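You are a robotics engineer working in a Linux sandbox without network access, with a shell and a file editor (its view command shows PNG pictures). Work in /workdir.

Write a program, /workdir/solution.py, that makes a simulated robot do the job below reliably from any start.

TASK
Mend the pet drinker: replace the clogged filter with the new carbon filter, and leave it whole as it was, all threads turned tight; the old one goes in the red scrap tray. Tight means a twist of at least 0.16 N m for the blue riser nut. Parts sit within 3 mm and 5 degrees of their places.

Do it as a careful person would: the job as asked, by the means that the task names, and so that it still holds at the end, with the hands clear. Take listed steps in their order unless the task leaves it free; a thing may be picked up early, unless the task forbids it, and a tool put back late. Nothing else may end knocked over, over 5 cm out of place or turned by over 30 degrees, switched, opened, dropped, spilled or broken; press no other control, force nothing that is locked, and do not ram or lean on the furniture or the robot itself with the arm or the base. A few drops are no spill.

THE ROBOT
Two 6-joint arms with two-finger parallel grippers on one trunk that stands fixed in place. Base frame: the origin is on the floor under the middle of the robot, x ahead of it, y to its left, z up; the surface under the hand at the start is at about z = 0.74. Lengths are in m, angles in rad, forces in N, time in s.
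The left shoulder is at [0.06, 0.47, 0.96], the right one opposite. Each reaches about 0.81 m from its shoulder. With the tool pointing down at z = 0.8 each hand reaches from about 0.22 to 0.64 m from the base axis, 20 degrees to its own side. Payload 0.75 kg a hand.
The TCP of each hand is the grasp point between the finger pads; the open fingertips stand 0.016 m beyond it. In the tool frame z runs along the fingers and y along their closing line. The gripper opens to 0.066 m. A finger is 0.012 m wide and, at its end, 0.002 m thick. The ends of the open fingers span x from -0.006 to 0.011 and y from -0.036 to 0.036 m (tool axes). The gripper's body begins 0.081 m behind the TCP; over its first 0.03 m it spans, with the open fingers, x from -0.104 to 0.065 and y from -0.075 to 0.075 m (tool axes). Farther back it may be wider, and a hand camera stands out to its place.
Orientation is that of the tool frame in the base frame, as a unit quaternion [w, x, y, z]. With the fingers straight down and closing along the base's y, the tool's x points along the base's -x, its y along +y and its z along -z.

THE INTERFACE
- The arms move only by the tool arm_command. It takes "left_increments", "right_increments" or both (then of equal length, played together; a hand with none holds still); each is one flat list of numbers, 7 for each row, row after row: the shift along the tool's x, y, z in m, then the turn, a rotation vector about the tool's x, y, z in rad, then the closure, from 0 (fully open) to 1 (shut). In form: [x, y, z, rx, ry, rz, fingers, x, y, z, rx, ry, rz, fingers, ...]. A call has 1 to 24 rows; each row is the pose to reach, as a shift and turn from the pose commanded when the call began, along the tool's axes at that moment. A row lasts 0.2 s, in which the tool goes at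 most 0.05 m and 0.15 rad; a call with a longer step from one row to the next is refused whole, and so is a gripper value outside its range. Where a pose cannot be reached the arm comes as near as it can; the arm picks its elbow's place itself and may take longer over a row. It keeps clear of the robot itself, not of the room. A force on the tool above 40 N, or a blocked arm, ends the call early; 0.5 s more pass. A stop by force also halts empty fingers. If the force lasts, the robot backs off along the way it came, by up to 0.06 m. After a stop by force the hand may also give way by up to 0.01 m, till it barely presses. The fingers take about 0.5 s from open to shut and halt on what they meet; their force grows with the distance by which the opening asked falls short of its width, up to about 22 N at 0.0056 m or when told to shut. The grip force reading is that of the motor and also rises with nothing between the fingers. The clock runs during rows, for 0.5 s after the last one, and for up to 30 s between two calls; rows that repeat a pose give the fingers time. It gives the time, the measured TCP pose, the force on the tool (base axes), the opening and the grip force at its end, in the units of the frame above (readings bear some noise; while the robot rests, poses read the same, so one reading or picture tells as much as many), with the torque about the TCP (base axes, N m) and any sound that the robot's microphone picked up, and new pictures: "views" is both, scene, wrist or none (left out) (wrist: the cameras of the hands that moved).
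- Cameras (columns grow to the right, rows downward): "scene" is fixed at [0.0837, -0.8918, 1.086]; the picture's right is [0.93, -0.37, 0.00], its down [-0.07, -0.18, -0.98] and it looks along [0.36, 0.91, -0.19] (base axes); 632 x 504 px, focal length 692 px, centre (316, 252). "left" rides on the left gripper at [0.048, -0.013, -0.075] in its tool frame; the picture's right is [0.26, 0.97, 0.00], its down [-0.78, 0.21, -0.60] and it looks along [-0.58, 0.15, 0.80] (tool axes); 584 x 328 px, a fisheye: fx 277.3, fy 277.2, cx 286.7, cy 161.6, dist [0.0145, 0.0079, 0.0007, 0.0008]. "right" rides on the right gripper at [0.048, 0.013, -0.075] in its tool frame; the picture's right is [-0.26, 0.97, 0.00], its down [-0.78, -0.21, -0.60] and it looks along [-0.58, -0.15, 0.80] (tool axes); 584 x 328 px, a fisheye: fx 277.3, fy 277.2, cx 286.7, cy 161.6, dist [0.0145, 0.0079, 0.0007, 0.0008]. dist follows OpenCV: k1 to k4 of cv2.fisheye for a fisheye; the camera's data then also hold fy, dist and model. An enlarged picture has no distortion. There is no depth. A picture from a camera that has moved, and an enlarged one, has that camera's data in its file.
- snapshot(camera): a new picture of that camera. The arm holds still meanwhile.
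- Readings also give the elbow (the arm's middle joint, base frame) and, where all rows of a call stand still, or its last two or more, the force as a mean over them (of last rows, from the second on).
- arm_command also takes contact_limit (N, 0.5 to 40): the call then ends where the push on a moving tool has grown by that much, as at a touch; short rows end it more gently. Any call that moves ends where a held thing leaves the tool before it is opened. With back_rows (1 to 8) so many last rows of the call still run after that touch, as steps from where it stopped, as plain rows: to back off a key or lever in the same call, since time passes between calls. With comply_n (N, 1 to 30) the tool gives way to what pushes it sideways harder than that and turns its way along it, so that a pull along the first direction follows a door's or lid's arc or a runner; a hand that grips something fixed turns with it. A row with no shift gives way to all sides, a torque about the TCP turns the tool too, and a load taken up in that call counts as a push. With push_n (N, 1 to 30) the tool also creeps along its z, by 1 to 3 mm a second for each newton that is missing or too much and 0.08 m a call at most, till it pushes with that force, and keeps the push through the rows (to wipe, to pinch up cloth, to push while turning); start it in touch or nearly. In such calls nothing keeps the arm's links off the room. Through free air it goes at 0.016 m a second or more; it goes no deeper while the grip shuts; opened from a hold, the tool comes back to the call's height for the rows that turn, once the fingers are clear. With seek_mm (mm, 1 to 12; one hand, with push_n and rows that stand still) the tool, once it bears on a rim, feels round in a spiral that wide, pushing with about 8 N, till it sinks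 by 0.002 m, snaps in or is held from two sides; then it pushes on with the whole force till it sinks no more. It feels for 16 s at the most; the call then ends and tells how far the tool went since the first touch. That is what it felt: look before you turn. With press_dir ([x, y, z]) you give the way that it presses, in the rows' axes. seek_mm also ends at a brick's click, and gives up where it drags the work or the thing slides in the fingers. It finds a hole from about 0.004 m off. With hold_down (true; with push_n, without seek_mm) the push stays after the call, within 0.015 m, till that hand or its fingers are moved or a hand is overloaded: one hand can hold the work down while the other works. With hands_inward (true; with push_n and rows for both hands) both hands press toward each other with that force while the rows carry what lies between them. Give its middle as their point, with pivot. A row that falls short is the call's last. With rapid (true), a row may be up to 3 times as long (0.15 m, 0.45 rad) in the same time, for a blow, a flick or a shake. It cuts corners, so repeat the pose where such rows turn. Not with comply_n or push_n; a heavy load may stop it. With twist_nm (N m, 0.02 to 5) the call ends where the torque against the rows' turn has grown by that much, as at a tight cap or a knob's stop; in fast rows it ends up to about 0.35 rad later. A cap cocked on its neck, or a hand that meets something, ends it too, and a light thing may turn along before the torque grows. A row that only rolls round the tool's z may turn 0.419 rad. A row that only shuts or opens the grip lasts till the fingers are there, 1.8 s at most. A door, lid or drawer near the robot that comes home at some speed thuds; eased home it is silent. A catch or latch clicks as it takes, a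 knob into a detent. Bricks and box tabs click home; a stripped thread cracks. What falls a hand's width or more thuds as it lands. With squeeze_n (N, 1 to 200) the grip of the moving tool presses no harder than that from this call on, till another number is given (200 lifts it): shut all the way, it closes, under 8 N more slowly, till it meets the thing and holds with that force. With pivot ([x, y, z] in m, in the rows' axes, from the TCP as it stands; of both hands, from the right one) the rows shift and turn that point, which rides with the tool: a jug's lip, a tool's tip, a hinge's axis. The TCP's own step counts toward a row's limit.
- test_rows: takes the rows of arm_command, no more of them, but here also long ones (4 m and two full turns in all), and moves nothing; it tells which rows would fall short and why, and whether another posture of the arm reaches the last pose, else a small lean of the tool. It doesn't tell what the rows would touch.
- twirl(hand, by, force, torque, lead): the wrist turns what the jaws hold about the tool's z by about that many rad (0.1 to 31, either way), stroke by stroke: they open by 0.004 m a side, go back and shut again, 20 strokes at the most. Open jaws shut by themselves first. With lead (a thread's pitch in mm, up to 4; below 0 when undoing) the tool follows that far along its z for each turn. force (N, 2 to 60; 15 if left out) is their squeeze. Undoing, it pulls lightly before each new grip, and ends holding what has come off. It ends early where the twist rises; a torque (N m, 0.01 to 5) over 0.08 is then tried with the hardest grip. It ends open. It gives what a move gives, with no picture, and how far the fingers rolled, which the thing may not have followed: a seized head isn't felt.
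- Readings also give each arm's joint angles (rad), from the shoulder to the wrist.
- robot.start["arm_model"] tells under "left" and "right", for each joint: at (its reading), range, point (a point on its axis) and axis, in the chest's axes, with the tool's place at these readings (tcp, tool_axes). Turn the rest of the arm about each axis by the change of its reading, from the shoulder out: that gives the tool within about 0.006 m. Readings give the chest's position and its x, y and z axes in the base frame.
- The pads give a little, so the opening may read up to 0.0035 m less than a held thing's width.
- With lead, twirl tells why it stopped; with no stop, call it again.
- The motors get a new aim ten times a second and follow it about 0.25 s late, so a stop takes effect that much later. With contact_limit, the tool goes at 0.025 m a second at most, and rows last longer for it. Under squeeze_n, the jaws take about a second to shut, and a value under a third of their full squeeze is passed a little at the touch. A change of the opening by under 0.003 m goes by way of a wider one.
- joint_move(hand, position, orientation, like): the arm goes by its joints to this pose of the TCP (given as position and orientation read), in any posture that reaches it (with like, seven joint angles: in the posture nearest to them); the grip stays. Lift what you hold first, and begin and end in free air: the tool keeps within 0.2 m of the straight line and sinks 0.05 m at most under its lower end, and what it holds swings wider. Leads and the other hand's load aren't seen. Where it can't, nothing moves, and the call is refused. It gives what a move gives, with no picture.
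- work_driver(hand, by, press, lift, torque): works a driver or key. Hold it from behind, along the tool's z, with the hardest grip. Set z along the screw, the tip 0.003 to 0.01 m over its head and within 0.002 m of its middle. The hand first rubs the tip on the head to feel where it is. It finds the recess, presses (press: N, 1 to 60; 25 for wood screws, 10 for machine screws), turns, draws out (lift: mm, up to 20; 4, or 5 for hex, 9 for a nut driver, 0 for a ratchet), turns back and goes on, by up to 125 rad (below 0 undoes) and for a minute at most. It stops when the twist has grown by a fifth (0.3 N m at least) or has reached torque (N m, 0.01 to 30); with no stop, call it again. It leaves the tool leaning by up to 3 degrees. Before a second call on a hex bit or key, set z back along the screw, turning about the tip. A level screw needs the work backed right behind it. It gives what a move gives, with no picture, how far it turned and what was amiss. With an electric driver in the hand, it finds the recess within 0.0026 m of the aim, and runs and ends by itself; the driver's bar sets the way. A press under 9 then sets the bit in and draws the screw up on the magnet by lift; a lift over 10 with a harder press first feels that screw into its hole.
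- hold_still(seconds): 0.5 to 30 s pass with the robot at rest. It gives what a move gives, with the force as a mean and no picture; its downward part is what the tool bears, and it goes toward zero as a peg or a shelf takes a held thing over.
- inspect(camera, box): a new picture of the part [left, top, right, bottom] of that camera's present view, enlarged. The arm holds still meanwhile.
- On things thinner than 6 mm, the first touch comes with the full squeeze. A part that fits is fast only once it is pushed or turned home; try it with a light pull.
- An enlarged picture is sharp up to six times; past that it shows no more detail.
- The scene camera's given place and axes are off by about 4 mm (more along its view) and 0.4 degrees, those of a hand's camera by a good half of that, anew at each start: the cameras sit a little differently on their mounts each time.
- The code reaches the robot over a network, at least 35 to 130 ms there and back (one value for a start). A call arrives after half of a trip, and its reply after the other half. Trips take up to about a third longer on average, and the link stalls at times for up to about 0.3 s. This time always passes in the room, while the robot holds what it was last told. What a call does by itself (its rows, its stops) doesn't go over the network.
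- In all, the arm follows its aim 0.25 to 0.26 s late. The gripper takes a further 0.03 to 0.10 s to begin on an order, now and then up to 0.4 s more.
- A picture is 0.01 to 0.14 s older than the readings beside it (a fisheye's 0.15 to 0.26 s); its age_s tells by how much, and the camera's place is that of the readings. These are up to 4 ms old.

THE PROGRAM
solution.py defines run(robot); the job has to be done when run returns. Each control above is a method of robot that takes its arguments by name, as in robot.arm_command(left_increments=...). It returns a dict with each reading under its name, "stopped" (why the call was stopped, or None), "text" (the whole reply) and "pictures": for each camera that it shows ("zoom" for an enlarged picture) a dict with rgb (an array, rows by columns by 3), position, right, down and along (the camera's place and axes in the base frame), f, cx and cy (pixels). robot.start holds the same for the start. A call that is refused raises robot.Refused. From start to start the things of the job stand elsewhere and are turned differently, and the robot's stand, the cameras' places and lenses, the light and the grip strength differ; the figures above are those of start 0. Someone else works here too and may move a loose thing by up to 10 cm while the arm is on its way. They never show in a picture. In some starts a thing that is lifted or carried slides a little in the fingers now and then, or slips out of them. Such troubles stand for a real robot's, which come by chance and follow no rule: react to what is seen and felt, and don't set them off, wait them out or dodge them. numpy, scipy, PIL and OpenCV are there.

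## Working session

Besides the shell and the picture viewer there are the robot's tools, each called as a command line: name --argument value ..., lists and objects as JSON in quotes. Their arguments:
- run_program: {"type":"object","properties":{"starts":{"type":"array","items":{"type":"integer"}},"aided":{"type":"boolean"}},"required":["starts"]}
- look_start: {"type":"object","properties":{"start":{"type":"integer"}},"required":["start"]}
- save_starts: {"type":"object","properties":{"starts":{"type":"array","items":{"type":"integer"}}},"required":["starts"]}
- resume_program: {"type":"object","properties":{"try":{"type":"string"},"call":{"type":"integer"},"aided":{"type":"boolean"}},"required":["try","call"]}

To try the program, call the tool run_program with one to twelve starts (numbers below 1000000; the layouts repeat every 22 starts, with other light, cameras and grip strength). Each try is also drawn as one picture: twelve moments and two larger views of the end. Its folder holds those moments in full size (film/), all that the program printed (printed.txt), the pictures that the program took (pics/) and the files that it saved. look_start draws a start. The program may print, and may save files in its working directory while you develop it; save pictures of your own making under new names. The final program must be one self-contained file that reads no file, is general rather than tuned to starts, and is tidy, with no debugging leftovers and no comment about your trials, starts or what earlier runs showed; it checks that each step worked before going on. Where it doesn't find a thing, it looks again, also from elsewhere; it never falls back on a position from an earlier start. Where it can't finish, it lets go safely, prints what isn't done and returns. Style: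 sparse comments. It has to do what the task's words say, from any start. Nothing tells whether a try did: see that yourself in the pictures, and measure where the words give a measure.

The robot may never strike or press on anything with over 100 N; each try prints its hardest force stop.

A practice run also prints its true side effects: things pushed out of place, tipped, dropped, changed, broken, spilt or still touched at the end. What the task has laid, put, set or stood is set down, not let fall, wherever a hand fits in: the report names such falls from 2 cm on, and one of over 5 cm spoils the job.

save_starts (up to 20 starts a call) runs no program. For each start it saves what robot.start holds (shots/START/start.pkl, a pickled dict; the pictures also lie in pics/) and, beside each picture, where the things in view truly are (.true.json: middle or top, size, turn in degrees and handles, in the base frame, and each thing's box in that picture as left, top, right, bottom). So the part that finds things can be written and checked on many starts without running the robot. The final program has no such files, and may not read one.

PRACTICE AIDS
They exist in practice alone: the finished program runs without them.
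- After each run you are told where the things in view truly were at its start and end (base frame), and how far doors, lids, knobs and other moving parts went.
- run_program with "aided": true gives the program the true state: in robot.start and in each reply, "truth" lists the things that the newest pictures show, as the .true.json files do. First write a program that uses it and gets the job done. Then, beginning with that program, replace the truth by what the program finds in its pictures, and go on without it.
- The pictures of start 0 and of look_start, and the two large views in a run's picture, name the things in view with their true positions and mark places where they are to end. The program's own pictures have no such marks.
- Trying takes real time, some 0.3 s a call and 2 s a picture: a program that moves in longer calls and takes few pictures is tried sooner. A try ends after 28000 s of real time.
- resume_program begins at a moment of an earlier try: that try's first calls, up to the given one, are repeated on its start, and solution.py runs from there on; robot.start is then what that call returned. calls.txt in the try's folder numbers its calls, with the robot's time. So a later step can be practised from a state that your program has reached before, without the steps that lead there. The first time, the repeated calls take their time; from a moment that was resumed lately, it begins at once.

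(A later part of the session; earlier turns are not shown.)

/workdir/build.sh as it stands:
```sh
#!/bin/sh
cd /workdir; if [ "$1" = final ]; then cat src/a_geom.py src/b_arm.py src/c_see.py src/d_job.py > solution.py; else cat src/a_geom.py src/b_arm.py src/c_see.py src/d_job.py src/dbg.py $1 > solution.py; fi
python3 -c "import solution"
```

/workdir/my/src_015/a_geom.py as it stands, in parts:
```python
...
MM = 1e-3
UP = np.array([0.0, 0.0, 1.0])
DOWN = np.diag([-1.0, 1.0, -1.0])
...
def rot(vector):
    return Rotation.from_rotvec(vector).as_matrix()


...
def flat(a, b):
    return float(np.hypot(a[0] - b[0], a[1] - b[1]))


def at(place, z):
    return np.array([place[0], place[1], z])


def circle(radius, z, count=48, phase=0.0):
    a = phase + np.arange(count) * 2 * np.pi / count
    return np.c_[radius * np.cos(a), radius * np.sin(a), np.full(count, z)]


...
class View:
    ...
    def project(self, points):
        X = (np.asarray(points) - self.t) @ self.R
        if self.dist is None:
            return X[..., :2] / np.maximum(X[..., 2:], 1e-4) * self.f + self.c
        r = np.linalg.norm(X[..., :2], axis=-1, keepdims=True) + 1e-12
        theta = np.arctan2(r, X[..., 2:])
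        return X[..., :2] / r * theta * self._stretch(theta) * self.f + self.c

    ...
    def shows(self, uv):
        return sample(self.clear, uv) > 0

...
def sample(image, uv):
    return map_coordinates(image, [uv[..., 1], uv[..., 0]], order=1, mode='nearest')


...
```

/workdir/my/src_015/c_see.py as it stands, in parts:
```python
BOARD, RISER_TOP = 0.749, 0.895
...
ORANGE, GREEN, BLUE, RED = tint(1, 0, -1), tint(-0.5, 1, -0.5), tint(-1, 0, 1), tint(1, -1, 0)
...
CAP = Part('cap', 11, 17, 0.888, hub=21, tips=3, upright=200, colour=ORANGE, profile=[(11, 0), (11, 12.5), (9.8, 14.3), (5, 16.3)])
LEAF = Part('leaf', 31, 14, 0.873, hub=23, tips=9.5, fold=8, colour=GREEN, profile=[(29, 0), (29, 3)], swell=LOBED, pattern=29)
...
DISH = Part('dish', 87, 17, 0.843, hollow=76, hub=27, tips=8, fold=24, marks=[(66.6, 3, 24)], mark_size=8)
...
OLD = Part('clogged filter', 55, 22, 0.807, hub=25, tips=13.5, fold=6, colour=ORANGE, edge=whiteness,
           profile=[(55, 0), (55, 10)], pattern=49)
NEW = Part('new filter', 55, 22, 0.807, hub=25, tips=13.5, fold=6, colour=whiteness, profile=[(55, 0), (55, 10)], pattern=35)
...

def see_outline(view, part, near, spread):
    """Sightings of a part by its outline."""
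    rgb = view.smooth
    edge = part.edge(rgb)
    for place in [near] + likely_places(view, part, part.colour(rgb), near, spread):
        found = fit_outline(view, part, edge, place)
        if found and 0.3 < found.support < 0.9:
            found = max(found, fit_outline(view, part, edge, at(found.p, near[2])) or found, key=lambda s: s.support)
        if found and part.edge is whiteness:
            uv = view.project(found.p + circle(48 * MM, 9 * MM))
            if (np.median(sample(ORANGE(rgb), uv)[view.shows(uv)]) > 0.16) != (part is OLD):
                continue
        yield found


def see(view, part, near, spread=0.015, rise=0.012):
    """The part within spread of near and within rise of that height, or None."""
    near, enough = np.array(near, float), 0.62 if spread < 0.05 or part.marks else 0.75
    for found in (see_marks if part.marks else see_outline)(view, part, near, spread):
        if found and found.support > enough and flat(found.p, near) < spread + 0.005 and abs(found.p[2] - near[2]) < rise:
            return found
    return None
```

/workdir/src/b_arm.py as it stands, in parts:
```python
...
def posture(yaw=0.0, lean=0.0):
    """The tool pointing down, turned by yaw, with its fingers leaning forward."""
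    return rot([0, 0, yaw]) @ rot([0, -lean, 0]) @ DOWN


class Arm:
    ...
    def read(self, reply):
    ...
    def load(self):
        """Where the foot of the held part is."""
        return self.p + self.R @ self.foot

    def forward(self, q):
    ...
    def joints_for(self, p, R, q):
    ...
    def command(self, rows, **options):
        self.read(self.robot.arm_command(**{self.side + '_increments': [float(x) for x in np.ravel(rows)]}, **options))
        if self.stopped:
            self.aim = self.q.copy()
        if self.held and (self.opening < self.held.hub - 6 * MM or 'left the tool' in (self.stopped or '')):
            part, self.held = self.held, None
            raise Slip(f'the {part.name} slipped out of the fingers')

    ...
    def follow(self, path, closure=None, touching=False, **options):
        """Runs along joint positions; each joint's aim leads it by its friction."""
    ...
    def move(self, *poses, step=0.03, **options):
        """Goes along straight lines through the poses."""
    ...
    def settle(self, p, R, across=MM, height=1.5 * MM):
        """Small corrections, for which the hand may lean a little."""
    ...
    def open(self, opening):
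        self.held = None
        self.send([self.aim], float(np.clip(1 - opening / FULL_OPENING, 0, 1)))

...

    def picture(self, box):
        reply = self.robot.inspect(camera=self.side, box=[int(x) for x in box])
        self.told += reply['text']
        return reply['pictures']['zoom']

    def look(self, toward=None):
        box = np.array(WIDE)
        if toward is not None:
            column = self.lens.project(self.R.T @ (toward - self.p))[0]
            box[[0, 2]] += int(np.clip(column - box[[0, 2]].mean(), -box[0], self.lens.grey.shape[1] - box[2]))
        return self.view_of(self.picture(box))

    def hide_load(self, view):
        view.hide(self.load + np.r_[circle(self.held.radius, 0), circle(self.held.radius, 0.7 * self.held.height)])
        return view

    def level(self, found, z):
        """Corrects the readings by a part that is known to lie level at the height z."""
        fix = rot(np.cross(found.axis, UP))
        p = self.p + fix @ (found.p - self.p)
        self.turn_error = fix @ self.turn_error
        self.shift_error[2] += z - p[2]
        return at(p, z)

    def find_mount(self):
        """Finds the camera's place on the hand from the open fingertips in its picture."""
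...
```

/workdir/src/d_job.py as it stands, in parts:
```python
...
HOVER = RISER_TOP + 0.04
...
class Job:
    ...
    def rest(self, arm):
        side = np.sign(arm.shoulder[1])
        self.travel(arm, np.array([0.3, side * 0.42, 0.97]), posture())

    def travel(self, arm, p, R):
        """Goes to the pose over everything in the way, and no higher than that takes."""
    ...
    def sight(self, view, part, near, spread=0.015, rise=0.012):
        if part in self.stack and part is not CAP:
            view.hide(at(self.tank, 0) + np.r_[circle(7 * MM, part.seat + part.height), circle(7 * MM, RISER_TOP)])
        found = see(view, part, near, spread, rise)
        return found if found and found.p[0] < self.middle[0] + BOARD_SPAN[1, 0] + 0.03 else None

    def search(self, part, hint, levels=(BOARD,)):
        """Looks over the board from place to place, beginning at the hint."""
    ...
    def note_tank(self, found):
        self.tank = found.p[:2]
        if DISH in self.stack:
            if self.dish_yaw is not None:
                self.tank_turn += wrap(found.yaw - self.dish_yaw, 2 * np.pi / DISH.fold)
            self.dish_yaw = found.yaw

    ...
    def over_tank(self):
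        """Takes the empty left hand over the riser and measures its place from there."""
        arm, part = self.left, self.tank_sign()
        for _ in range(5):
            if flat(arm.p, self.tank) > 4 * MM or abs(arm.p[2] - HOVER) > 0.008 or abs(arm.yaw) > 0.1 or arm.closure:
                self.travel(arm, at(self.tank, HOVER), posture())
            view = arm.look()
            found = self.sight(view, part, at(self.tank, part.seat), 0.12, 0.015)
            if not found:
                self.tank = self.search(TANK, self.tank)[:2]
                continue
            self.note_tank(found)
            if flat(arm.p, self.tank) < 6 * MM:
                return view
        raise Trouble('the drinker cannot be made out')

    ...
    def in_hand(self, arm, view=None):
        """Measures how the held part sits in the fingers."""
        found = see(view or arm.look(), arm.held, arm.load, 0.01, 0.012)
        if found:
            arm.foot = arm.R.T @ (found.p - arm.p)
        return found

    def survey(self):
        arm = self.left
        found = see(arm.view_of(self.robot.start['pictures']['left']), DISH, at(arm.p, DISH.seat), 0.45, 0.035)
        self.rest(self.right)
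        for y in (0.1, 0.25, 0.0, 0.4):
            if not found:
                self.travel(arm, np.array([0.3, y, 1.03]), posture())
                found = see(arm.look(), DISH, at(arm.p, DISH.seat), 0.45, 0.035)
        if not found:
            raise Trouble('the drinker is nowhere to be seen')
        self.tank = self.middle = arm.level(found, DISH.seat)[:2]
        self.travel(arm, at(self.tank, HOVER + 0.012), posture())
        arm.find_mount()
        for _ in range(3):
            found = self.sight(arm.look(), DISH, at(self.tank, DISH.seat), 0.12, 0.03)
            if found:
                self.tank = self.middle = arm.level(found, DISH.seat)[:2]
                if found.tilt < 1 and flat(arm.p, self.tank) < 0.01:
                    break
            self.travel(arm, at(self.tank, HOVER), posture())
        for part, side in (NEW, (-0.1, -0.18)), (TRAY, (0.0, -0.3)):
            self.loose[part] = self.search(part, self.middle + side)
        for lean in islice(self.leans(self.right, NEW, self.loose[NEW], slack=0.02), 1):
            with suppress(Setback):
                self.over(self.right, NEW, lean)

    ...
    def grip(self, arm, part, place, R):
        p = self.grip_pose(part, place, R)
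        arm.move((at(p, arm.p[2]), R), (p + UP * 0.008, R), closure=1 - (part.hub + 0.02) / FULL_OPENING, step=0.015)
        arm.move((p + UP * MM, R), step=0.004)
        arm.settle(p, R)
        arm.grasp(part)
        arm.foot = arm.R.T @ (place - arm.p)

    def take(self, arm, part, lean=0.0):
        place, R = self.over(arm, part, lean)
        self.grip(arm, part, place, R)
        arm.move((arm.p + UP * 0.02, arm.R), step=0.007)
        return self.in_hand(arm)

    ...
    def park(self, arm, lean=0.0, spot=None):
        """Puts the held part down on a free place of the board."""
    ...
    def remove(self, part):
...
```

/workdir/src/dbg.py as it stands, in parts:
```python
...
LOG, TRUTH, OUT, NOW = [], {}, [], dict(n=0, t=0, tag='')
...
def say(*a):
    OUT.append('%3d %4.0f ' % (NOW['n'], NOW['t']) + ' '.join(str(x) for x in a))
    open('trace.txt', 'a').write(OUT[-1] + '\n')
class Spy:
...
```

```bash
cd /workdir && sed -n '/fit leaf/,/fit cap/p' runs/015_start2/trace.txt | head -75 | cut -c1-200
```

```text
353  619 fit leaf
353  619   over left leaf 0.0
354  624       . l 19 [388.4 440.3 814.6] j7 -0.00 op 65.5 F [1.0, -0.7, 0.8] Tz 0.01
355  624     see leaf [390.6 444.9 749. ] (array([0.8, 0.4, 0.6]), array([-0.3,  0.6]), 'yaw -2.1 sup 0.99') ([0.389, 0.444, 0.756], -91.0, 0) 0.2s
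355  624   grip left leaf [0.391, 0.445, 0.75] 
356  626       . l 5 [391.9 445.5 784. ] j7 -0.01 op 42.4 F [0.9, 0.2, 1.1] Tz 0.03
357  627       . l 3 [392.7 445.3 776.5] j7 -0.01 op 42.4 F [-0.2, -0.3, 0.8] Tz -0.01
358  628       . l 2 [391.3 444.5 776.2] j7 -0.01 op 42.4 F [0.9, 1.0, 1.6] Tz -0.03
359  629       . l 1 [390.4 444.7 776. ] j7 0.00 op 22.6 F [1.0, 1.4, 7.6] Tz -0.03
360  631       . l 4 [391.2 444.3 795.9] j7 0.02 op 22.6 F [-0.7, 0.9, -3.4] Tz -0.02
361  631     see leaf [392.2 445.  769.5] (array([-2.1, -0.5,  0.7]), array([-1.2,  1.6]), 'yaw -1.4 sup 1.00') ([0.39, 0.444, 0.776], -91.0, 0) 0.3s
361  631   slip_on leaf 
362  636       . l 20 [431.8 101.9 927.3] j7 0.75 op 22.5 F [-4.1, 3.8, -0.3] Tz -0.03
363  636     see leaf [430.8 102.6 901.6] (array([ 0.2, -0.2, -0.9]), array([-1.8,  0. ]), 'yaw -6.6 sup 1.00') ([0.43, 0.102, 0.908], -95.0, 2) 0.2s
363  636     see dish [430.6 100.1 843. ] (array([-0.1,  0.3,  0. ]), array([-0. ,  0.2]), 'yaw 9.1 sup 1.00') ([0.43, 0.1, 0.851], -94.0, 0) 0.1s
364  637       . l 2 [432.6 100.5 927.2] j7 0.75 op 22.5 F [-4.1, 4.0, -1.1] Tz 0.07
365  638       . l 2 [431.7 100.8 926.6] j7 0.75 op 22.5 F [-1.1, 1.0, -0.1] Tz 0.02
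366  640       . l 5 [433.7  99.1 918. ] j7 0.75 op 22.5 F [0.5, 0.7, 6.5] Tz 0.04
367  641       . l 4 [435.7  97.1 931.3] j7 0.75 op 22.5 F [3.7, -4.2, 0.2] Tz 0.03
368  641     see leaf [435.   96.9 904.6] (array([-2.1,  0.4, -0.1]), array([ 7.6, -0.5]), 'yaw -8.5 sup 1.00') ([0.434, 0.097, 0.912], -96.0, 8) 0.2s
368  641     see dish [430.6 100.4 843. ] (array([ 0.6, -0.6,  1.6]), array([-0.2,  0.3]), 'yaw 9.1 sup 1.00') ([0.43, 0.1, 0.851], -94.0, 0) 0.1s
369  643       . l 3 [430.3  98.9 927. ] j7 0.80 op 22.4 F [3.9, -3.7, -0.1] Tz -0.06
370  644       . l 5 [430.4  99.8 919.4] j7 0.80 op 22.4 F [-0.8, -0.1, 5.0] Tz -0.02
371  646       . l 4 [429.4 100.9 932.5] j7 0.81 op 22.4 F [0.5, 0.6, -2.1] Tz -0.01
372  646     see leaf [430.2 101.  905.6] (array([-0.3,  0. ,  0.1]), array([ 1.4, -0.2]), 'yaw -8.6 sup 1.00') ([0.43, 0.1, 0.914], -97.0, 2) 0.2s
372  646     see dish [431.2  99.7 843. ] (array([-1. ,  1.7, -0.4]), array([-0.1, -0.4]), 'yaw 9.1 sup 0.92') ([0.43, 0.1, 0.851], -94.0, 0) 0.1s
373  647       . l 2 [431.5  99.3 935. ] j7 0.81 op 22.4 F [1.5, -1.0, -1.3] Tz 0.03
374  648       . l 2 [431.8 102.9 933.1] j7 0.80 op 22.4 F [0.0, 0.9, -0.1] Tz 0.05
375  649       . l 2 [432.5 102.4 932.4] j7 0.80 op 22.4 F [-0.3, -0.4, 1.1] Tz 0.03
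376  651       . l 6 [434.9 100.6 919.4] j7 0.80 op 22.4 F [0.6, 0.0, 6.5] Tz -0.01
377  653       . l 4 [434.7  99.7 930.8] j7 0.80 op 22.4 F [-3.7, 3.7, -1.2] Tz 0.01
378  653     see leaf [435.1  99.9 904. ] (array([-1.9,  0.3,  0.2]), array([10.5, -1.7]), 'yaw -10.8 sup 1.00') ([0.435, 0.099, 0.912], -99.0, 11) 0.2s
378  653     see dish [430.2 101.4 843. ] (array([ 0. ,  0.1, -0.3]), array([-0.2, -0.4]), 'yaw 9.2 sup 1.00') ([0.43, 0.1, 0.851], -94.0, 0) 0.1s
379  654       . l 3 [423.2 101.1 928.2] j7 0.94 op 22.4 F [2.9, -3.5, -0.2] Tz -0.01
380  655       . l 2 [424.3 102.7 928.7] j7 0.94 op 22.4 F [3.5, -3.9, 0.2] Tz -0.03
381  657       . l 5 [425.7 102.1 917.9] j7 0.95 op 22.4 F [-0.3, 1.2, 4.3] Tz 0.0
382  658       . l 4 [425.5 102.1 930.6] j7 0.94 op 22.4 F [-0.5, -0.1, -1.2] Tz 0.01
383  658     see leaf [429.  101.9 904.1] (array([0., 0., 0.]), array([-0.4, -0.4]), 'yaw -10.8 sup 1.00') ([0.43, 0.1, 0.912], -99.0, 0) 0.2s
383  658     see dish [430.3 101.5 843. ] (array([-0.6,  1.6, -0.8]), array([-0.2, -0.9]), 'yaw 9.3 sup 1.00') ([0.43, 0.1, 0.851], -94.0, 0) 0.1s
384  660       . l 2 [426.5 102.9 932.7] j7 0.94 op 22.4 F [-0.3, -0.5, -1.8] Tz 0.01
385  660       . l 2 [426.4 105.9 932.3] j7 0.94 op 22.4 F [0.7, -0.3, -1.5] Tz 0.0
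386  662       . l 6 [427.3 104.1 917.9] j7 0.95 op 22.4 F [-0.8, -0.8, 5.5] Tz -0.01
387  664       . l 4 [426.8 104.3 929.2] j7 0.94 op 22.4 F [-0.7, 0.5, -2.3] Tz 0.0
388  664     see leaf [430.2 104.1 902.7] (array([-0.2, -0.1,  0.1]), array([ 0.5, -0. ]), 'yaw -11.0 sup 1.00') ([0.431, 0.102, 0.911], -99.0, 1) 0.2s
388  664     see dish [429.7 103.1 843. ] (array([ 0.1,  0.3, -0.6]), array([-0.2, -0.9]), 'yaw 9.4 sup 1.00') ([0.43, 0.1, 0.851], -94.0, 0) 0.1s
389  665       . l 2 [426.9 100.7 931.7] j7 0.94 op 22.4 F [1.3, -1.4, -1.4] Tz 0.03
390  667       . l 6 [429.1  99.7 920.7] j7 0.94 op 22.4 F [-1.2, -1.0, 6.9] Tz 0.02
391  668       . l 4 [430.  100.1 933.2] j7 0.93 op 22.4 F [-2.5, 2.7, -0.7] Tz 0.02
391  668   TROUBLE in slip_on the leaf does not go on the riser
391  668 TROUBLE in fit the leaf does not go on the riser
391  668 free_hand
392  669       . l 2 [429.8 100.5 933.7] j7 0.93 op 22.4 F [-2.3, 2.9, -0.8] Tz -0.05
392  669   park left 0.0
392  669   set_down left [0.389, 0.445, 0.749] 
393  674       . l 20 [393.9 439.9 813.7] j7 -0.01 op 22.3 F [0.9, -0.2, 1.4] Tz 0.05
394  674     see leaf [388.6 439.8 787.7] (array([ 0. , -0. , -0.1]), array([18.5,  0. ]), 'yaw -10.6 sup 1.00') ([0.39, 0.439, 0.794], -99.0, 21) 0.2s
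395  676       . l 4 [384.9 444.5 783.5] j7 -0.16 op 22.3 F [0.2, -0.3, 1.0] Tz -0.04
396  677       . l 4 [389.  444.4 776.9] j7 -0.22 op 22.4 F [-5.7, -0.3, 12.7] Tz 0.13
396  677   let_go left 0.817
397  679       . l 1 [388.4 444.1 777.5] j7 -0.21 op 36.4 F [-0.3, 0.1, 0.4] Tz -0.05
398  680       . l 4 [388.1 444.6 818.4] j7 -0.08 op 36.4 F [-0.1, 0.1, -2.9] Tz 0.0
399  681       . l 1 [387.3 445.5 818.4] j7 -0.08 op 65.6 F [0.2, 0.0, -1.1] Tz -0.05
400  681     see leaf [392.3 444.2 749. ] (array([1.9, 1.3, 1.5]), array([-0.3, -1.1]), 'yaw -11.9 sup 0.99') ([0.392, 0.44, 0.756], -101.0, 0) 0.2s
400  681 fit leaf
400  681   over_tank
401  686       . l 19 [428.9 105.2 928.5] j7 0.76 op 65.6 F [-4.1, 3.6, -0.1] Tz -0.06
402  686     see dish [429.8 103.4 843. ] (array([ 0.6, -3.1,  0.2]), array([-0.1,  0.1]), 'yaw 9.1 sup 1.00') ([0.43, 0.1, 0.851], -94.0, 0) 0.1s
402  686   over left leaf 0.0
403  691       . l 19 [394.3 439.9 810.8] j7 0.01 op 65.6 F [0.3, -0.3, 1.3] Tz 0.01
404  691     see leaf [394.1 445.5 749. ] (array([-0.3, -4.4,  0.2]), array([-1.6,  0.1]), 'yaw -11.9 sup 1.00') ([0.392, 0.44, 0.756], -101.0, 0) 0.2s
404  691   grip left leaf [0.394, 0.441, 0.749] 
405  693       . l 4 [391.5 440.7 781.1] j7 0.01 op 43.6 F [0.1, 0.5, 1.2] Tz 0.01
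406  694       . l 3 [393.7 440.3 774.7] j7 0.01 op 43.6 F [-4.1, -0.1, 0.9] Tz -0.04
407  695       . l 1 [394.1 440.2 774.8] j7 0.02 op 22.5 F [-2.0, 0.3, 0.3] Tz 0.06
408  697       . l 4 [394.3 440.2 795.5] j7 0.02 op 22.6 F [-0.9, 0.3, -2.2] Tz 0.0
```

```bash
cd /workdir && cat > my/ins.py <<'E'
import pickle,glob,re,sys,numpy as np
np.set_printoptions(precision=1,suppress=True)
for r in sorted(glob.glob('runs/%s/trace.txt'%sys.argv[1])):
    L=open(r).read().split('\n')
    for i,l in enumerate(L):
        m=re.search(r'  slip_on (\w+)',l)
        if not m or 'TROUBLE' in l: continue
        out=[]; last=None
        for k in L[i+1:]:
            if 'let_go' in k or 'TROUBLE' in k or 'press_cap' in k: break
            g=re.search(r'\. l (\d+) \[(.*?)\] .*F \[(.*?)\]',k)
            if g:
                p=np.array(g[2].split(),float); F=eval(g[3])
                if last is not None and int(g[1])>=5 and p[2]<last[2]-5 and last[2]>905 and np.hypot(*(p-last)[:2])<8 and last[2]-p[2]<26:
                    u=(p[:2]-[60,470]); u/=np.linalg.norm(u); d=p-last
                    out.append('%s dr %.1f dt %.1f dz %.0f F %.0f'%('BLK' if F[2]>4 else 'in ',d[:2]@u,u[0]*d[1]-u[1]*d[0],d[2],F[2]))
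                last=p
        print(r[5:-10],m[1].ljust(6),' | '.join(out))
E
python3 my/ins.py '01[35]*' | sort -k2,2 -s
```

```text
013_start0 cap    BLK dr 0.2 dt -0.1 dz -14 F 5
013_start16 cap    in  dr 0.5 dt -0.4 dz -10 F 3
013_start3 cap    in  dr 0.9 dt 0.7 dz -11 F 1
015_start15 cap    BLK dr 0.7 dt -0.1 dz -9 F 10 | in  dr -1.4 dt -0.9 dz -13 F 1
015_start2 cap    BLK dr 4.8 dt 0.8 dz -9 F 13 | BLK dr 1.1 dt 0.2 dz -7 F 5 | BLK dr 0.8 dt 0.2 dz -13 F 7 | BLK dr 4.6 dt -0.1 dz -10 F 4 | in  dr -0.4 dt -0.4 dz -18 F 1
015_start20 cap    BLK dr 0.5 dt 0.1 dz -12 F 7
015_start8 cap    BLK dr 1.5 dt -0.5 dz -7 F 9 | in  dr 0.1 dt -0.3 dz -17 F 3
013_start0 dish   
013_start0 dish   in  dr 0.2 dt -0.4 dz -13 F 0
013_start16 dish   in  dr -0.2 dt -0.2 dz -13 F 0
013_start3 dish   
013_start3 dish   in  dr 1.6 dt 0.2 dz -11 F 1
013_start9 dish   in  dr 0.2 dt -0.5 dz -11 F 1
015_start15 dish   in  dr -0.1 dt 0.1 dz -21 F 0
015_start2 dish   in  dr 1.1 dt -0.7 dz -15 F 0
015_start20 dish   BLK dr 0.8 dt 0.0 dz -14 F 4 | in  dr 0.8 dt -1.1 dz -14 F -0
015_start8 dish   BLK dr 1.6 dt -0.1 dz -13 F 7 | BLK dr 2.1 dt -0.4 dz -15 F 5 | BLK dr 2.6 dt 1.7 dz -12 F 7 | in  dr 2.0 dt -0.3 dz -12 F 0
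015_start8 dish   in  dr -0.4 dt -0.3 dz -20 F 0
013_start0 leaf   in  dr 0.3 dt -0.7 dz -12 F 1 | in  dr 0.3 dt 0.0 dz -7 F 3
013_start16 leaf   in  dr -0.6 dt -0.4 dz -14 F 1
013_start3 leaf   BLK dr 1.2 dt 0.3 dz -10 F 8 | in  dr 2.9 dt -0.8 dz -11 F 1
013_start9 leaf   
015_start15 leaf   BLK dr 0.2 dt -0.5 dz -10 F 5 | in  dr 0.1 dt -1.4 dz -11 F 1
015_start2 leaf   BLK dr 2.6 dt 0.2 dz -9 F 6 | BLK dr -0.6 dt 0.7 dz -8 F 5 | BLK dr 3.0 dt 0.4 dz -13 F 6 | BLK dr 1.4 dt 0.6 dz -11 F 4 | BLK dr 1.9 dt -0.6 dz -14 F 6 | BLK dr 2.3 dt 0.9 dz -11 F 7
015_start2 leaf   BLK dr 1.3 dt -0.2 dz -9 F 7 | BLK dr 0.7 dt 0.1 dz -11 F 6 | BLK dr 0.7 dt 2.0 dz -13 F 9 | BLK dr 0.5 dt 0.6 dz -16 F 5 | BLK dr 2.3 dt 0.3 dz -15 F 10 | BLK dr 0.8 dt -0.1 dz -9 F 12
015_start2 leaf   BLK dr 3.1 dt 0.7 dz -9 F 13 | BLK dr 0.7 dt 0.6 dz -7 F 5 | BLK dr 2.3 dt 0.2 dz -9 F 12 | in  dr -0.6 dt 2.0 dz -13 F -0
015_start20 leaf   in  dr 0.7 dt 0.0 dz -17 F -1
015_start8 leaf   in  dr 1.1 dt -0.5 dz -16 F 1
013_start0 new    in  dr 0.5 dt -0.4 dz -11 F 0
013_start16 new    in  dr 0.9 dt -0.1 dz -11 F 1
013_start3 new    in  dr -0.0 dt 0.2 dz -14 F 1
013_start9 new    in  dr 0.8 dt -0.4 dz -10 F 2
015_start15 new    in  dr 0.6 dt 0.1 dz -14 F 0
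015_start2 new    in  dr -0.5 dt -0.1 dz -11 F 1
015_start20 new    in  dr 0.8 dt -1.2 dz -16 F 1
015_start8 new    in  dr 0.5 dt 0.2 dz -17 F 2
013_start0 nut    in  dr -2.3 dt 0.4 dz -17 F 1
013_start16 nut    in  dr -0.9 dt -0.5 dz -13 F 1
013_start3 nut    in  dr -0.3 dt 0.1 dz -12 F 1
013_start9 nut    BLK dr 1.2 dt -0.3 dz -5 F 12 | BLK dr 2.0 dt -0.6 dz -6 F 14 | in  dr 0.2 dt 0.2 dz -12 F 1
015_start15 nut    BLK dr 0.8 dt -0.2 dz -10 F 7 | in  dr 0.9 dt 0.1 dz -15 F 2
015_start2 nut    BLK dr 4.0 dt 1.8 dz -10 F 10 | in  dr -0.4 dt 1.4 dz -10 F 2
015_start20 nut    BLK dr 0.6 dt 1.0 dz -10 F 7 | BLK dr 1.2 dt -0.6 dz -11 F 5 | BLK dr -1.0 dt 1.3 dz -9 F 6 | in  dr 0.8 dt 0.4 dz -12 F 2
015_start8 nut    in  dr 1.8 dt 0.5 dz -16 F 2
013_start0 sieve  
013_start0 sieve  in  dr 0.5 dt -1.4 dz -16 F 1
013_start16 sieve  in  dr -0.5 dt -0.2 dz -12 F 1
013_start3 sieve  in  dr -0.3 dt -0.8 dz -13 F 0
013_start9 sieve  BLK dr 3.4 dt 0.8 dz -7 F 5
013_start9 sieve  in  dr 0.2 dt -0.7 dz -15 F 1
015_start15 sieve  in  dr 0.8 dt -0.3 dz -15 F 1
015_start2 sieve  in  dr -1.0 dt -0.7 dz -15 F 1
015_start20 sieve  in  dr 0.3 dt -0.9 dz -17 F -1
015_start8 sieve  in  dr -0.7 dt -0.5 dz -14 F 1
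```

```bash
cd /workdir && python3 - <<'E'
s=open('src/c_see.py').read()
old=s[s.index("        if found and part.edge is whiteness:"):s.index("        yield found\n\n\ndef see(")]
new='''        if found and part.edge is whiteness and soiled(view, found) != (part is OLD):
            continue
'''
s=s.replace(old,new)
s=s.replace('''def see_outline(view''','''def soiled(view, filter_seen):
    """Tells whether a filter's pad is browner than its white rim."""
    tints = []
    for ring in circle(48 * MM, 9 * MM), circle(53 * MM, 10 * MM):
        uv = view.project(filter_seen.p + ring @ rot(np.cross(UP, filter_seen.axis)).T)
        tints.append(np.median(sample(ORANGE(view.smooth), uv)[view.shows(uv)]))
    return tints[0] - tints[1] > 0.06


def see_outline(view''')
open('src/c_see.py','w').write(s)
s=open('src/b_arm.py').read()
s=s.replace('''    def picture(self, box):
''','''    def picture(self, box):
        if self.q[2] < 0.55:  # A nearly straight arm takes a moment to come to rest.
            self.read(self.robot.hold_still(seconds=1.2))
''')
open('src/b_arm.py','w').write(s)
s=open('src/d_job.py').read()
old=s[s.index("        self.travel(arm, at(self.tank, HOVER + 0.012), posture())\n        arm.find_mount()"):s.index("        for part, side in (NEW, (-0.1, -0.18))")]
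new='''        for _ in range(5):
            self.travel(arm, at(self.tank, HOVER), posture())
            arm.find_mount()
            view = arm.look()
            found = next(filter(None, (self.sight(view, DISH, at(self.tank, DISH.seat + z), 0.12, 0.03) for z in (0, 0.012, -0.012))), None)
            if found:
                self.tank = self.middle = arm.level(found, DISH.seat)[:2]
                if arm.mounted and found.tilt < 0.7 and abs(found.p[2] - DISH.seat) < 2 * MM and flat(arm.p, self.tank) < 0.01:
                    break
'''
s=s.replace(old,new)
open('src/d_job.py','w').write(s)
E
cat > my/x3.py <<'E'

def wiggle(arm, place, z0, z1, r0, r1, rows, per, **options):
    R = arm.R; q = arm.q; p0, R0, J = arm.forward(q); offset = p0 - arm.read_p
    J = (J[:3] + np.cross(J[3:].T, R @ arm.foot).T)[:2, 3:5]
    path = []
    for k in np.arange(1, rows + 1):
        u = k / rows
        q = arm.joints_for(at(place, z0 + (z1 - z0) * u) - R @ arm.foot + offset, arm.turn_error @ R0, q)
        a = 2 * np.pi * k / per; r = (r0 + (r1 - r0) * u) * (k < rows)
        w = q.copy(); w[3:5] += np.linalg.solve(J, r * np.array([np.cos(a), np.sin(a)]))
        path.append(w)
    arm.follow(path, touching=True, **options)

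def run(robot):
    robot = Spy(robot)
    job = Job(robot); arm = job.left; rng = np.random.default_rng(int(robot.start['left_position'][0] * 1e4))
    job.search = lambda part, hint, levels=None: at(job.middle + (0, -.3), BOARD)
    job.leans = lambda *a, **k: iter(())
    try:
        job.survey(); job.loose.clear(); job.remove(CAP); res = []
        for trial in range(18):
            part = LEAF
            if not arm.held:
                job.over_tank(); job.grip(arm, part, at(job.tank, part.seat), DOWN); job.stack = [p for p in job.stack if p is not part]
            top = RISER_TOP; R = posture()
            arm.move((at(arm.p, arm.p[2] + top + .011 - arm.load[2]), arm.R), step=0.008)
            view = arm.look(); f = job.in_hand(arm, view); d = job.sight(arm.hide_load(view), DISH, at(job.tank, DISH.seat)); job.note_tank(d)
            if res: res[-1].update(tilt_after=np.degrees(f.axis[:2]), tank_after=job.tank.copy()); pickle.dump(res, open('res.pkl', 'wb'))
            if f.tilt > 4:
                say('REGRIP'); job.park(arm); job.over_tank(); job.take(arm, part); job.loose.pop(part)
                job.travel(arm, at(job.tank, top + .011) - R @ arm.foot, R)
                view = arm.look(); f = job.in_hand(arm, view); d = job.sight(arm.hide_load(view), DISH, at(job.tank, DISH.seat)); job.note_tank(d)
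            a = rng.uniform(0, 2 * np.pi); e = rng.uniform(0, 3) * MM * np.array([np.cos(a), np.sin(a)]); kind = trial % 3
            place = job.tank + e
            arm.settle(at(place, top + 0.005) - R @ arm.foot, R, across=1.2 * MM, height=2.5 * MM)
            o = dict(kind=kind, e=e, tank=job.tank.copy(), tilt=np.degrees(f.axis[:2]), start=arm.load - at(job.tank, top), steps=[])
            if kind == 0:
                for k in range(8):
                    arm.move((at(place, arm.load[2] - 2.2 * MM) - R @ arm.foot, R), step=.002, touching=True)
                    o['steps'].append((arm.load - at(job.tank, top), arm.push))
                    if arm.push > 4 or arm.load[2] < top - .005: break
            elif kind == 1:
                wiggle(arm, place, arm.load[2], top - 0.002, 1.5 * MM, 1.5 * MM, 23, 7); o['steps'].append((arm.load - at(job.tank, top), arm.push))
                if arm.push < 6:
                    wiggle(arm, place, arm.load[2], arm.load[2] - 0.004, 2 * MM, 3.5 * MM, 23, 7); o['steps'].append((arm.load - at(job.tank, top), arm.push))
            else:
                arm.move((at(place, top + MM) - R @ arm.foot, R), step=.002, touching=True); o['steps'].append((arm.load - at(job.tank, top), arm.push))
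                arm.told = ''; t = NOW['t']
                arm.command([[0, 0, 0, 0, 0, 0, 1]] * 3, push_n=3, seek_mm=4); arm.aim = arm.q.copy()
                o['steps'].append((arm.load - at(job.tank, top), arm.push)); o['t'] = NOW['t'] - t; o['text'] = arm.stopped
                arm.command([[0, 0, -.002, 0, 0, 0, 1]])
            res.append(o); say('TRIAL', kind, e * 1e3, [(x * 1e3, F) for x, F in o['steps']])
    except Exception: say(traceback.format_exc()); print(traceback.format_exc()[-300:])
    pickle.dump(LOG, open('log.pkl', 'wb'))
E
./build.sh my/x3.py
```

```text
(no output)
```

run_program --starts '[2,7,8,13,14,15,20,21]' --aided true

```text
start 2: the program ran to its end; ended at 316 s after 163 calls; force stops 0; side effects: drinker spout is still touched; picture: runs/017_start2/film.png
truly, at the start (base frame, m): carbon filter middle [0.296, -0.009, 0.76], turned 158.0 degrees; white drinking dish middle [0.43, 0.102, 0.851], turned -90.0 degrees; green leaf spout middle [0.43, 0.102, 0.88], turned -90.0 degrees; orange spout cap middle [0.43, 0.102, 0.896], turned -90.0 degrees; clogged filter middle [0.43, 0.102, 0.818], turned -90.0 degrees; drinker scrap top [0.475, -0.208, 0.753], turned -90.0 degrees; red scrap tray middle [0.475, -0.208, 0.764], turned -90.0 degrees; pet drinker tank middle [0.43, 0.102, 0.822], turned -90.0 degrees; grey drinker board middle [0.4, 0.102, 0.744], turned -90.0 degrees; pet drinker leaflet middle [0.69, 0.102, 0.873], turned -90.0 degrees
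truly, at the end (base frame, m): carbon filter middle [0.296, -0.009, 0.76], turned 158.0 degrees; white drinking dish middle [0.43, 0.102, 0.851], turned -90.0 degrees; green leaf spout middle [0.43, 0.102, 0.88], turned -99.0 degrees; orange spout cap middle [0.321, 0.432, 0.757], turned -91.0 degrees; clogged filter middle [0.43, 0.102, 0.818], turned -90.0 degrees; drinker scrap top [0.475, -0.208, 0.753], turned -90.0 degrees; pet drinker tank middle [0.43, 0.102, 0.822], turned -90.0 degrees; grey drinker board middle [0.4, 0.102, 0.744], turned -90.0 degrees; pet drinker leaflet middle [0.69, 0.102, 0.873], turned -90.0 degrees; red scrap tray middle [0.475, -0.208, 0.764], turned -90.0 degrees; white baking board middle [0.455, 0.102, 0.556], turned -90.0 degrees

start 7: the program ran to its end; ended at 501 s after 300 calls; force stops 0; side effects: drinker spout is still touched; picture: runs/017_start7/film.png
truly, at the start (base frame, m): carbon filter middle [0.317, -0.092, 0.76], turned 91.0 degrees; steel hair sieve middle [0.43, 0.052, 0.832], turned -90.0 degrees; white drinking dish middle [0.43, 0.052, 0.851], turned -90.0 degrees; green leaf spout middle [0.43, 0.052, 0.88], turned -90.0 degrees; blue riser nut middle [0.43, 0.052, 0.866], turned -90.0 degrees; orange spout cap middle [0.43, 0.052, 0.896], turned -90.0 degrees; drinker scrap top [0.475, -0.258, 0.753], turned -90.0 degrees; pet drinker tank middle [0.43, 0.052, 0.822], turned -90.0 degrees; red scrap tray middle [0.475, -0.258, 0.764], turned -90.0 degrees; grey drinker board middle [0.4, 0.052, 0.744], turned -90.0 degrees; pet drinker leaflet middle [0.69, 0.052, 0.873], turned -90.0 degrees
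truly, at the end (base frame, m): carbon filter middle [0.317, -0.092, 0.76], turned 91.0 degrees; steel hair sieve middle [0.43, 0.052, 0.832], turned -90.0 degrees; white drinking dish middle [0.43, 0.052, 0.851], turned -90.0 degrees; green leaf spout middle [0.431, 0.052, 0.881], turned -76.0 degrees; blue riser nut middle [0.43, 0.052, 0.866], turned -90.0 degrees; orange spout cap middle [0.321, 0.383, 0.757], turned -86.0 degrees; drinker scrap top [0.475, -0.258, 0.753], turned -90.0 degrees; pet drinker tank middle [0.43, 0.052, 0.822], turned -90.0 degrees; grey drinker board middle [0.4, 0.052, 0.744], turned -90.0 degrees; pet drinker leaflet middle [0.69, 0.052, 0.873], turned -90.0 degrees; red scrap tray middle [0.475, -0.258, 0.764], turned -90.0 degrees

start 8: the program ran to its end; ended at 322 s after 175 calls; force stops 0; side effects: drinker spout is still touched; picture: runs/017_start8/film.png
truly, at the start (base frame, m): carbon filter middle [0.388, -0.009, 0.76], turned 175.0 degrees; steel hair sieve middle [0.48, 0.152, 0.832], turned -90.0 degrees; white drinking dish middle [0.48, 0.152, 0.851], turned -90.0 degrees; green leaf spout middle [0.48, 0.152, 0.88], turned -90.0 degrees; orange spout cap middle [0.48, 0.152, 0.896], turned -90.0 degrees; clogged filter middle [0.48, 0.152, 0.818], turned -90.0 degrees; drinker scrap top [0.525, -0.158, 0.753], turned -90.0 degrees; red scrap tray middle [0.525, -0.158, 0.764], turned -90.0 degrees; pet drinker tank middle [0.48, 0.152, 0.822], turned -90.0 degrees; grey drinker board middle [0.45, 0.152, 0.744], turned -90.0 degrees
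truly, at the end (base frame, m): carbon filter middle [0.388, -0.009, 0.76], turned 175.0 degrees; white drinking dish middle [0.48, 0.152, 0.851], turned -90.0 degrees; green leaf spout middle [0.48, 0.153, 0.88], turned -89.0 degrees; blue riser nut middle [0.48, 0.152, 0.866], turned -90.0 degrees; orange spout cap middle [0.37, 0.486, 0.757], turned -91.0 degrees; clogged filter middle [0.48, 0.152, 0.818], turned -90.0 degrees; drinker scrap top [0.525, -0.158, 0.753], turned -90.0 degrees; pet drinker tank middle [0.48, 0.152, 0.822], turned -90.0 degrees; grey drinker board middle [0.45, 0.152, 0.744], turned -90.0 degrees; pet drinker leaflet middle [0.74, 0.152, 0.873], turned -90.0 degrees; red scrap tray middle [0.525, -0.158, 0.764], turned -90.0 degrees; white baking board middle [0.505, 0.152, 0.556], turned -90.0 degrees

start 13: the program ran to its end; ended at 351 s after 189 calls; force stops 0; side effects: drinker spout is still touched; picture: runs/017_start13/film.png
truly, at the start (base frame, m): carbon filter middle [0.384, 0.005, 0.76], turned -95.0 degrees; steel hair sieve middle [0.53, 0.152, 0.832], turned -90.0 degrees; white drinking dish middle [0.53, 0.152, 0.851], turned -90.0 degrees; green leaf spout middle [0.53, 0.152, 0.88], turned -90.0 degrees; orange spout cap middle [0.53, 0.152, 0.896], turned -90.0 degrees; clogged filter middle [0.53, 0.152, 0.818], turned -90.0 degrees; drinker scrap top [0.575, -0.158, 0.753], turned -90.0 degrees; pet drinker tank middle [0.53, 0.152, 0.822], turned -90.0 degrees; grey drinker board middle [0.5, 0.152, 0.744], turned -90.0 degrees; red scrap tray middle [0.575, -0.158, 0.764], turned -90.0 degrees
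truly, at the end (base frame, m): carbon filter middle [0.384, 0.005, 0.76], turned -95.0 degrees; steel hair sieve middle [0.53, 0.152, 0.832], turned -90.0 degrees; white drinking dish middle [0.53, 0.152, 0.851], turned -90.0 degrees; green leaf spout middle [0.53, 0.151, 0.88], turned -91.0 degrees; blue riser nut middle [0.53, 0.152, 0.866], turned -90.0 degrees; orange spout cap middle [0.423, 0.486, 0.757], turned -89.0 degrees; clogged filter middle [0.53, 0.152, 0.818], turned -90.0 degrees; drinker scrap top [0.575, -0.158, 0.753], turned -90.0 degrees; pet drinker tank middle [0.53, 0.152, 0.822], turned -90.0 degrees; grey drinker board middle [0.5, 0.152, 0.744], turned -90.0 degrees; pet drinker leaflet middle [0.79, 0.152, 0.873], turned -90.0 degrees; red scrap tray middle [0.575, -0.158, 0.764], turned -90.0 degrees; white baking board middle [0.555, 0.152, 0.556], turned -90.0 degrees

start 14: the program ran to its end; ended at 389 s after 203 calls; force stops 0; side effects: drinker spout is still touched; picture: runs/017_start14/film.png
truly, at the start (base frame, m): carbon filter middle [0.365, -0.045, 0.76], turned -118.0 degrees; white drinking dish middle [0.48, 0.202, 0.851], turned -90.0 degrees; green leaf spout middle [0.48, 0.202, 0.88], turned -90.0 degrees; orange spout cap middle [0.48, 0.202, 0.896], turned -90.0 degrees; clogged filter middle [0.48, 0.202, 0.818], turned -90.0 degrees; drinker scrap top [0.525, -0.108, 0.753], turned -90.0 degrees; pet drinker tank middle [0.48, 0.202, 0.822], turned -90.0 degrees; red scrap tray middle [0.525, -0.108, 0.764], turned -90.0 degrees; grey drinker board middle [0.45, 0.202, 0.744], turned -90.0 degrees
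truly, at the end (base frame, m): carbon filter middle [0.365, -0.045, 0.76], turned -118.0 degrees; white drinking dish middle [0.48, 0.202, 0.851], turned -90.0 degrees; green leaf spout middle [0.48, 0.203, 0.88], turned -98.0 degrees; blue riser nut middle [0.48, 0.202, 0.866], turned -90.0 degrees; orange spout cap middle [0.369, 0.529, 0.757], turned -91.0 degrees; drinker scrap top [0.525, -0.108, 0.753], turned -90.0 degrees; pet drinker tank middle [0.48, 0.202, 0.822], turned -90.0 degrees; grey drinker board middle [0.45, 0.202, 0.744], turned -90.0 degrees; pet drinker leaflet middle [0.74, 0.202, 0.873], turned -90.0 degrees; red scrap tray middle [0.525, -0.108, 0.764], turned -90.0 degrees; white baking board middle [0.505, 0.202, 0.556], turned -90.0 degrees

start 15: the program ran to its end; ended at 374 s after 214 calls; force stops 0; side effects: drinker spout is still touched; picture: runs/017_start15/film.png
truly, at the start (base frame, m): carbon filter middle [0.312, -0.067, 0.76], turned 104.0 degrees; steel hair sieve middle [0.43, 0.052, 0.832], turned -90.0 degrees; white drinking dish middle [0.43, 0.052, 0.851], turned -90.0 degrees; green leaf spout middle [0.43, 0.052, 0.88], turned -90.0 degrees; blue riser nut middle [0.43, 0.052, 0.866], turned -90.0 degrees; orange spout cap middle [0.43, 0.052, 0.896], turned -90.0 degrees; drinker scrap top [0.475, -0.258, 0.753], turned -90.0 degrees; pet drinker tank middle [0.43, 0.052, 0.822], turned -90.0 degrees; grey drinker board middle [0.4, 0.052, 0.744], turned -90.0 degrees; red scrap tray middle [0.475, -0.258, 0.764], turned -90.0 degrees; pet drinker leaflet middle [0.69, 0.052, 0.873], turned -90.0 degrees
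truly, at the end (base frame, m): carbon filter middle [0.312, -0.067, 0.76], turned 104.0 degrees; steel hair sieve middle [0.432, 0.053, 0.832], turned -91.0 degrees; white drinking dish middle [0.432, 0.053, 0.851], turned -91.0 degrees; green leaf spout middle [0.432, 0.053, 0.88], turned -102.0 degrees; blue riser nut middle [0.432, 0.053, 0.866], turned -91.0 degrees; orange spout cap middle [0.322, 0.38, 0.757], turned -88.0 degrees; drinker scrap top [0.475, -0.258, 0.753], turned -90.0 degrees; pet drinker tank middle [0.432, 0.053, 0.822], turned -91.0 degrees; grey drinker board middle [0.4, 0.052, 0.744], turned -90.0 degrees; pet drinker leaflet middle [0.69, 0.052, 0.873], turned -90.0 degrees; red scrap tray middle [0.475, -0.258, 0.764], turned -90.0 degrees

start 20: the program ran to its end; ended at 320 s after 160 calls; force stops 0; side effects: none; picture: runs/017_start20/film.png
truly, at the start (base frame, m): carbon filter middle [0.3, -0.049, 0.76], turned 84.0 degrees; steel hair sieve middle [0.43, 0.052, 0.832], turned -90.0 degrees; white drinking dish middle [0.43, 0.052, 0.851], turned -90.0 degrees; green leaf spout middle [0.43, 0.052, 0.88], turned -90.0 degrees; blue riser nut middle [0.43, 0.052, 0.866], turned -90.0 degrees; orange spout cap middle [0.43, 0.052, 0.896], turned -90.0 degrees; drinker scrap top [0.475, -0.258, 0.753], turned -90.0 degrees; pet drinker tank middle [0.43, 0.052, 0.822], turned -90.0 degrees; grey drinker board middle [0.4, 0.052, 0.744], turned -90.0 degrees; red scrap tray middle [0.475, -0.258, 0.764], turned -90.0 degrees; pet drinker leaflet middle [0.69, 0.052, 0.873], turned -90.0 degrees
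truly, at the end (base frame, m): carbon filter middle [0.3, -0.049, 0.76], turned 84.0 degrees; steel hair sieve middle [0.43, 0.051, 0.832], turned -89.0 degrees; white drinking dish middle [0.43, 0.051, 0.851], turned -89.0 degrees; green leaf spout middle [0.395, 0.091, 0.853], turned -171.0 degrees; blue riser nut middle [0.43, 0.051, 0.866], turned -89.0 degrees; orange spout cap middle [0.325, 0.384, 0.757], turned -88.0 degrees; drinker scrap top [0.475, -0.258, 0.753], turned -90.0 degrees; pet drinker tank middle [0.43, 0.051, 0.822], turned -89.0 degrees; grey drinker board middle [0.4, 0.052, 0.744], turned -90.0 degrees; pet drinker leaflet middle [0.69, 0.052, 0.873], turned -90.0 degrees; red scrap tray middle [0.475, -0.258, 0.764], turned -90.0 degrees
] for p, R, _ in poses], **options)
    ~~~~~~~~~~~~^^^^^^^^^^^^^^^^^^^^^^^^^^^^^^^^^^^^^^^^^^^^^^^^^^^^^^^^^^^^^^^^^^^^^^^^^^^^^^^^^^^^^^^^^
  File "solution.py", line 250, in command
    raise Slip(f'the {part.name} slipped out of the fingers')
<run_path>.Slip: the leaf slipped out of the fingers

start 21: the program ran to its end; ended at 362 s after 192 calls; force stops 0; side effects: drinker spout is still touched; picture: runs/017_start21/film.png
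truly, at the start (base frame, m): carbon filter middle [0.325, -0.109, 0.76], turned -55.0 degrees; white drinking dish middle [0.48, 0.102, 0.851], turned -90.0 degrees; green leaf spout middle [0.48, 0.102, 0.88], turned -90.0 degrees; orange spout cap middle [0.48, 0.102, 0.896], turned -90.0 degrees; drinker scrap top [0.525, -0.208, 0.753], turned -90.0 degrees; pet drinker tank middle [0.48, 0.102, 0.822], turned -90.0 degrees; grey drinker board middle [0.45, 0.102, 0.744], turned -90.0 degrees; red scrap tray middle [0.525, -0.208, 0.764], turned -90.0 degrees
truly, at the end (base frame, m): carbon filter middle [0.325, -0.109, 0.76], turned -55.0 degrees; white drinking dish middle [0.48, 0.101, 0.851], turned -90.0 degrees; green leaf spout middle [0.481, 0.101, 0.88], turned -91.0 degrees; blue riser nut middle [0.48, 0.101, 0.866], turned -90.0 degrees; orange spout cap middle [0.377, 0.437, 0.757], turned -89.0 degrees; clogged filter middle [0.48, 0.101, 0.818], turned -90.0 degrees; drinker scrap top [0.525, -0.208, 0.753], turned -90.0 degrees; pet drinker tank middle [0.48, 0.101, 0.822], turned -90.0 degrees; grey drinker board middle [0.45, 0.102, 0.744], turned -90.0 degrees; pet drinker leaflet middle [0.74, 0.102, 0.873], turned -90.0 degrees; red scrap tray middle [0.525, -0.208, 0.764], turned -90.0 degrees; white baking board middle [0.505, 0.102, 0.556], turned -90.0 degrees
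```

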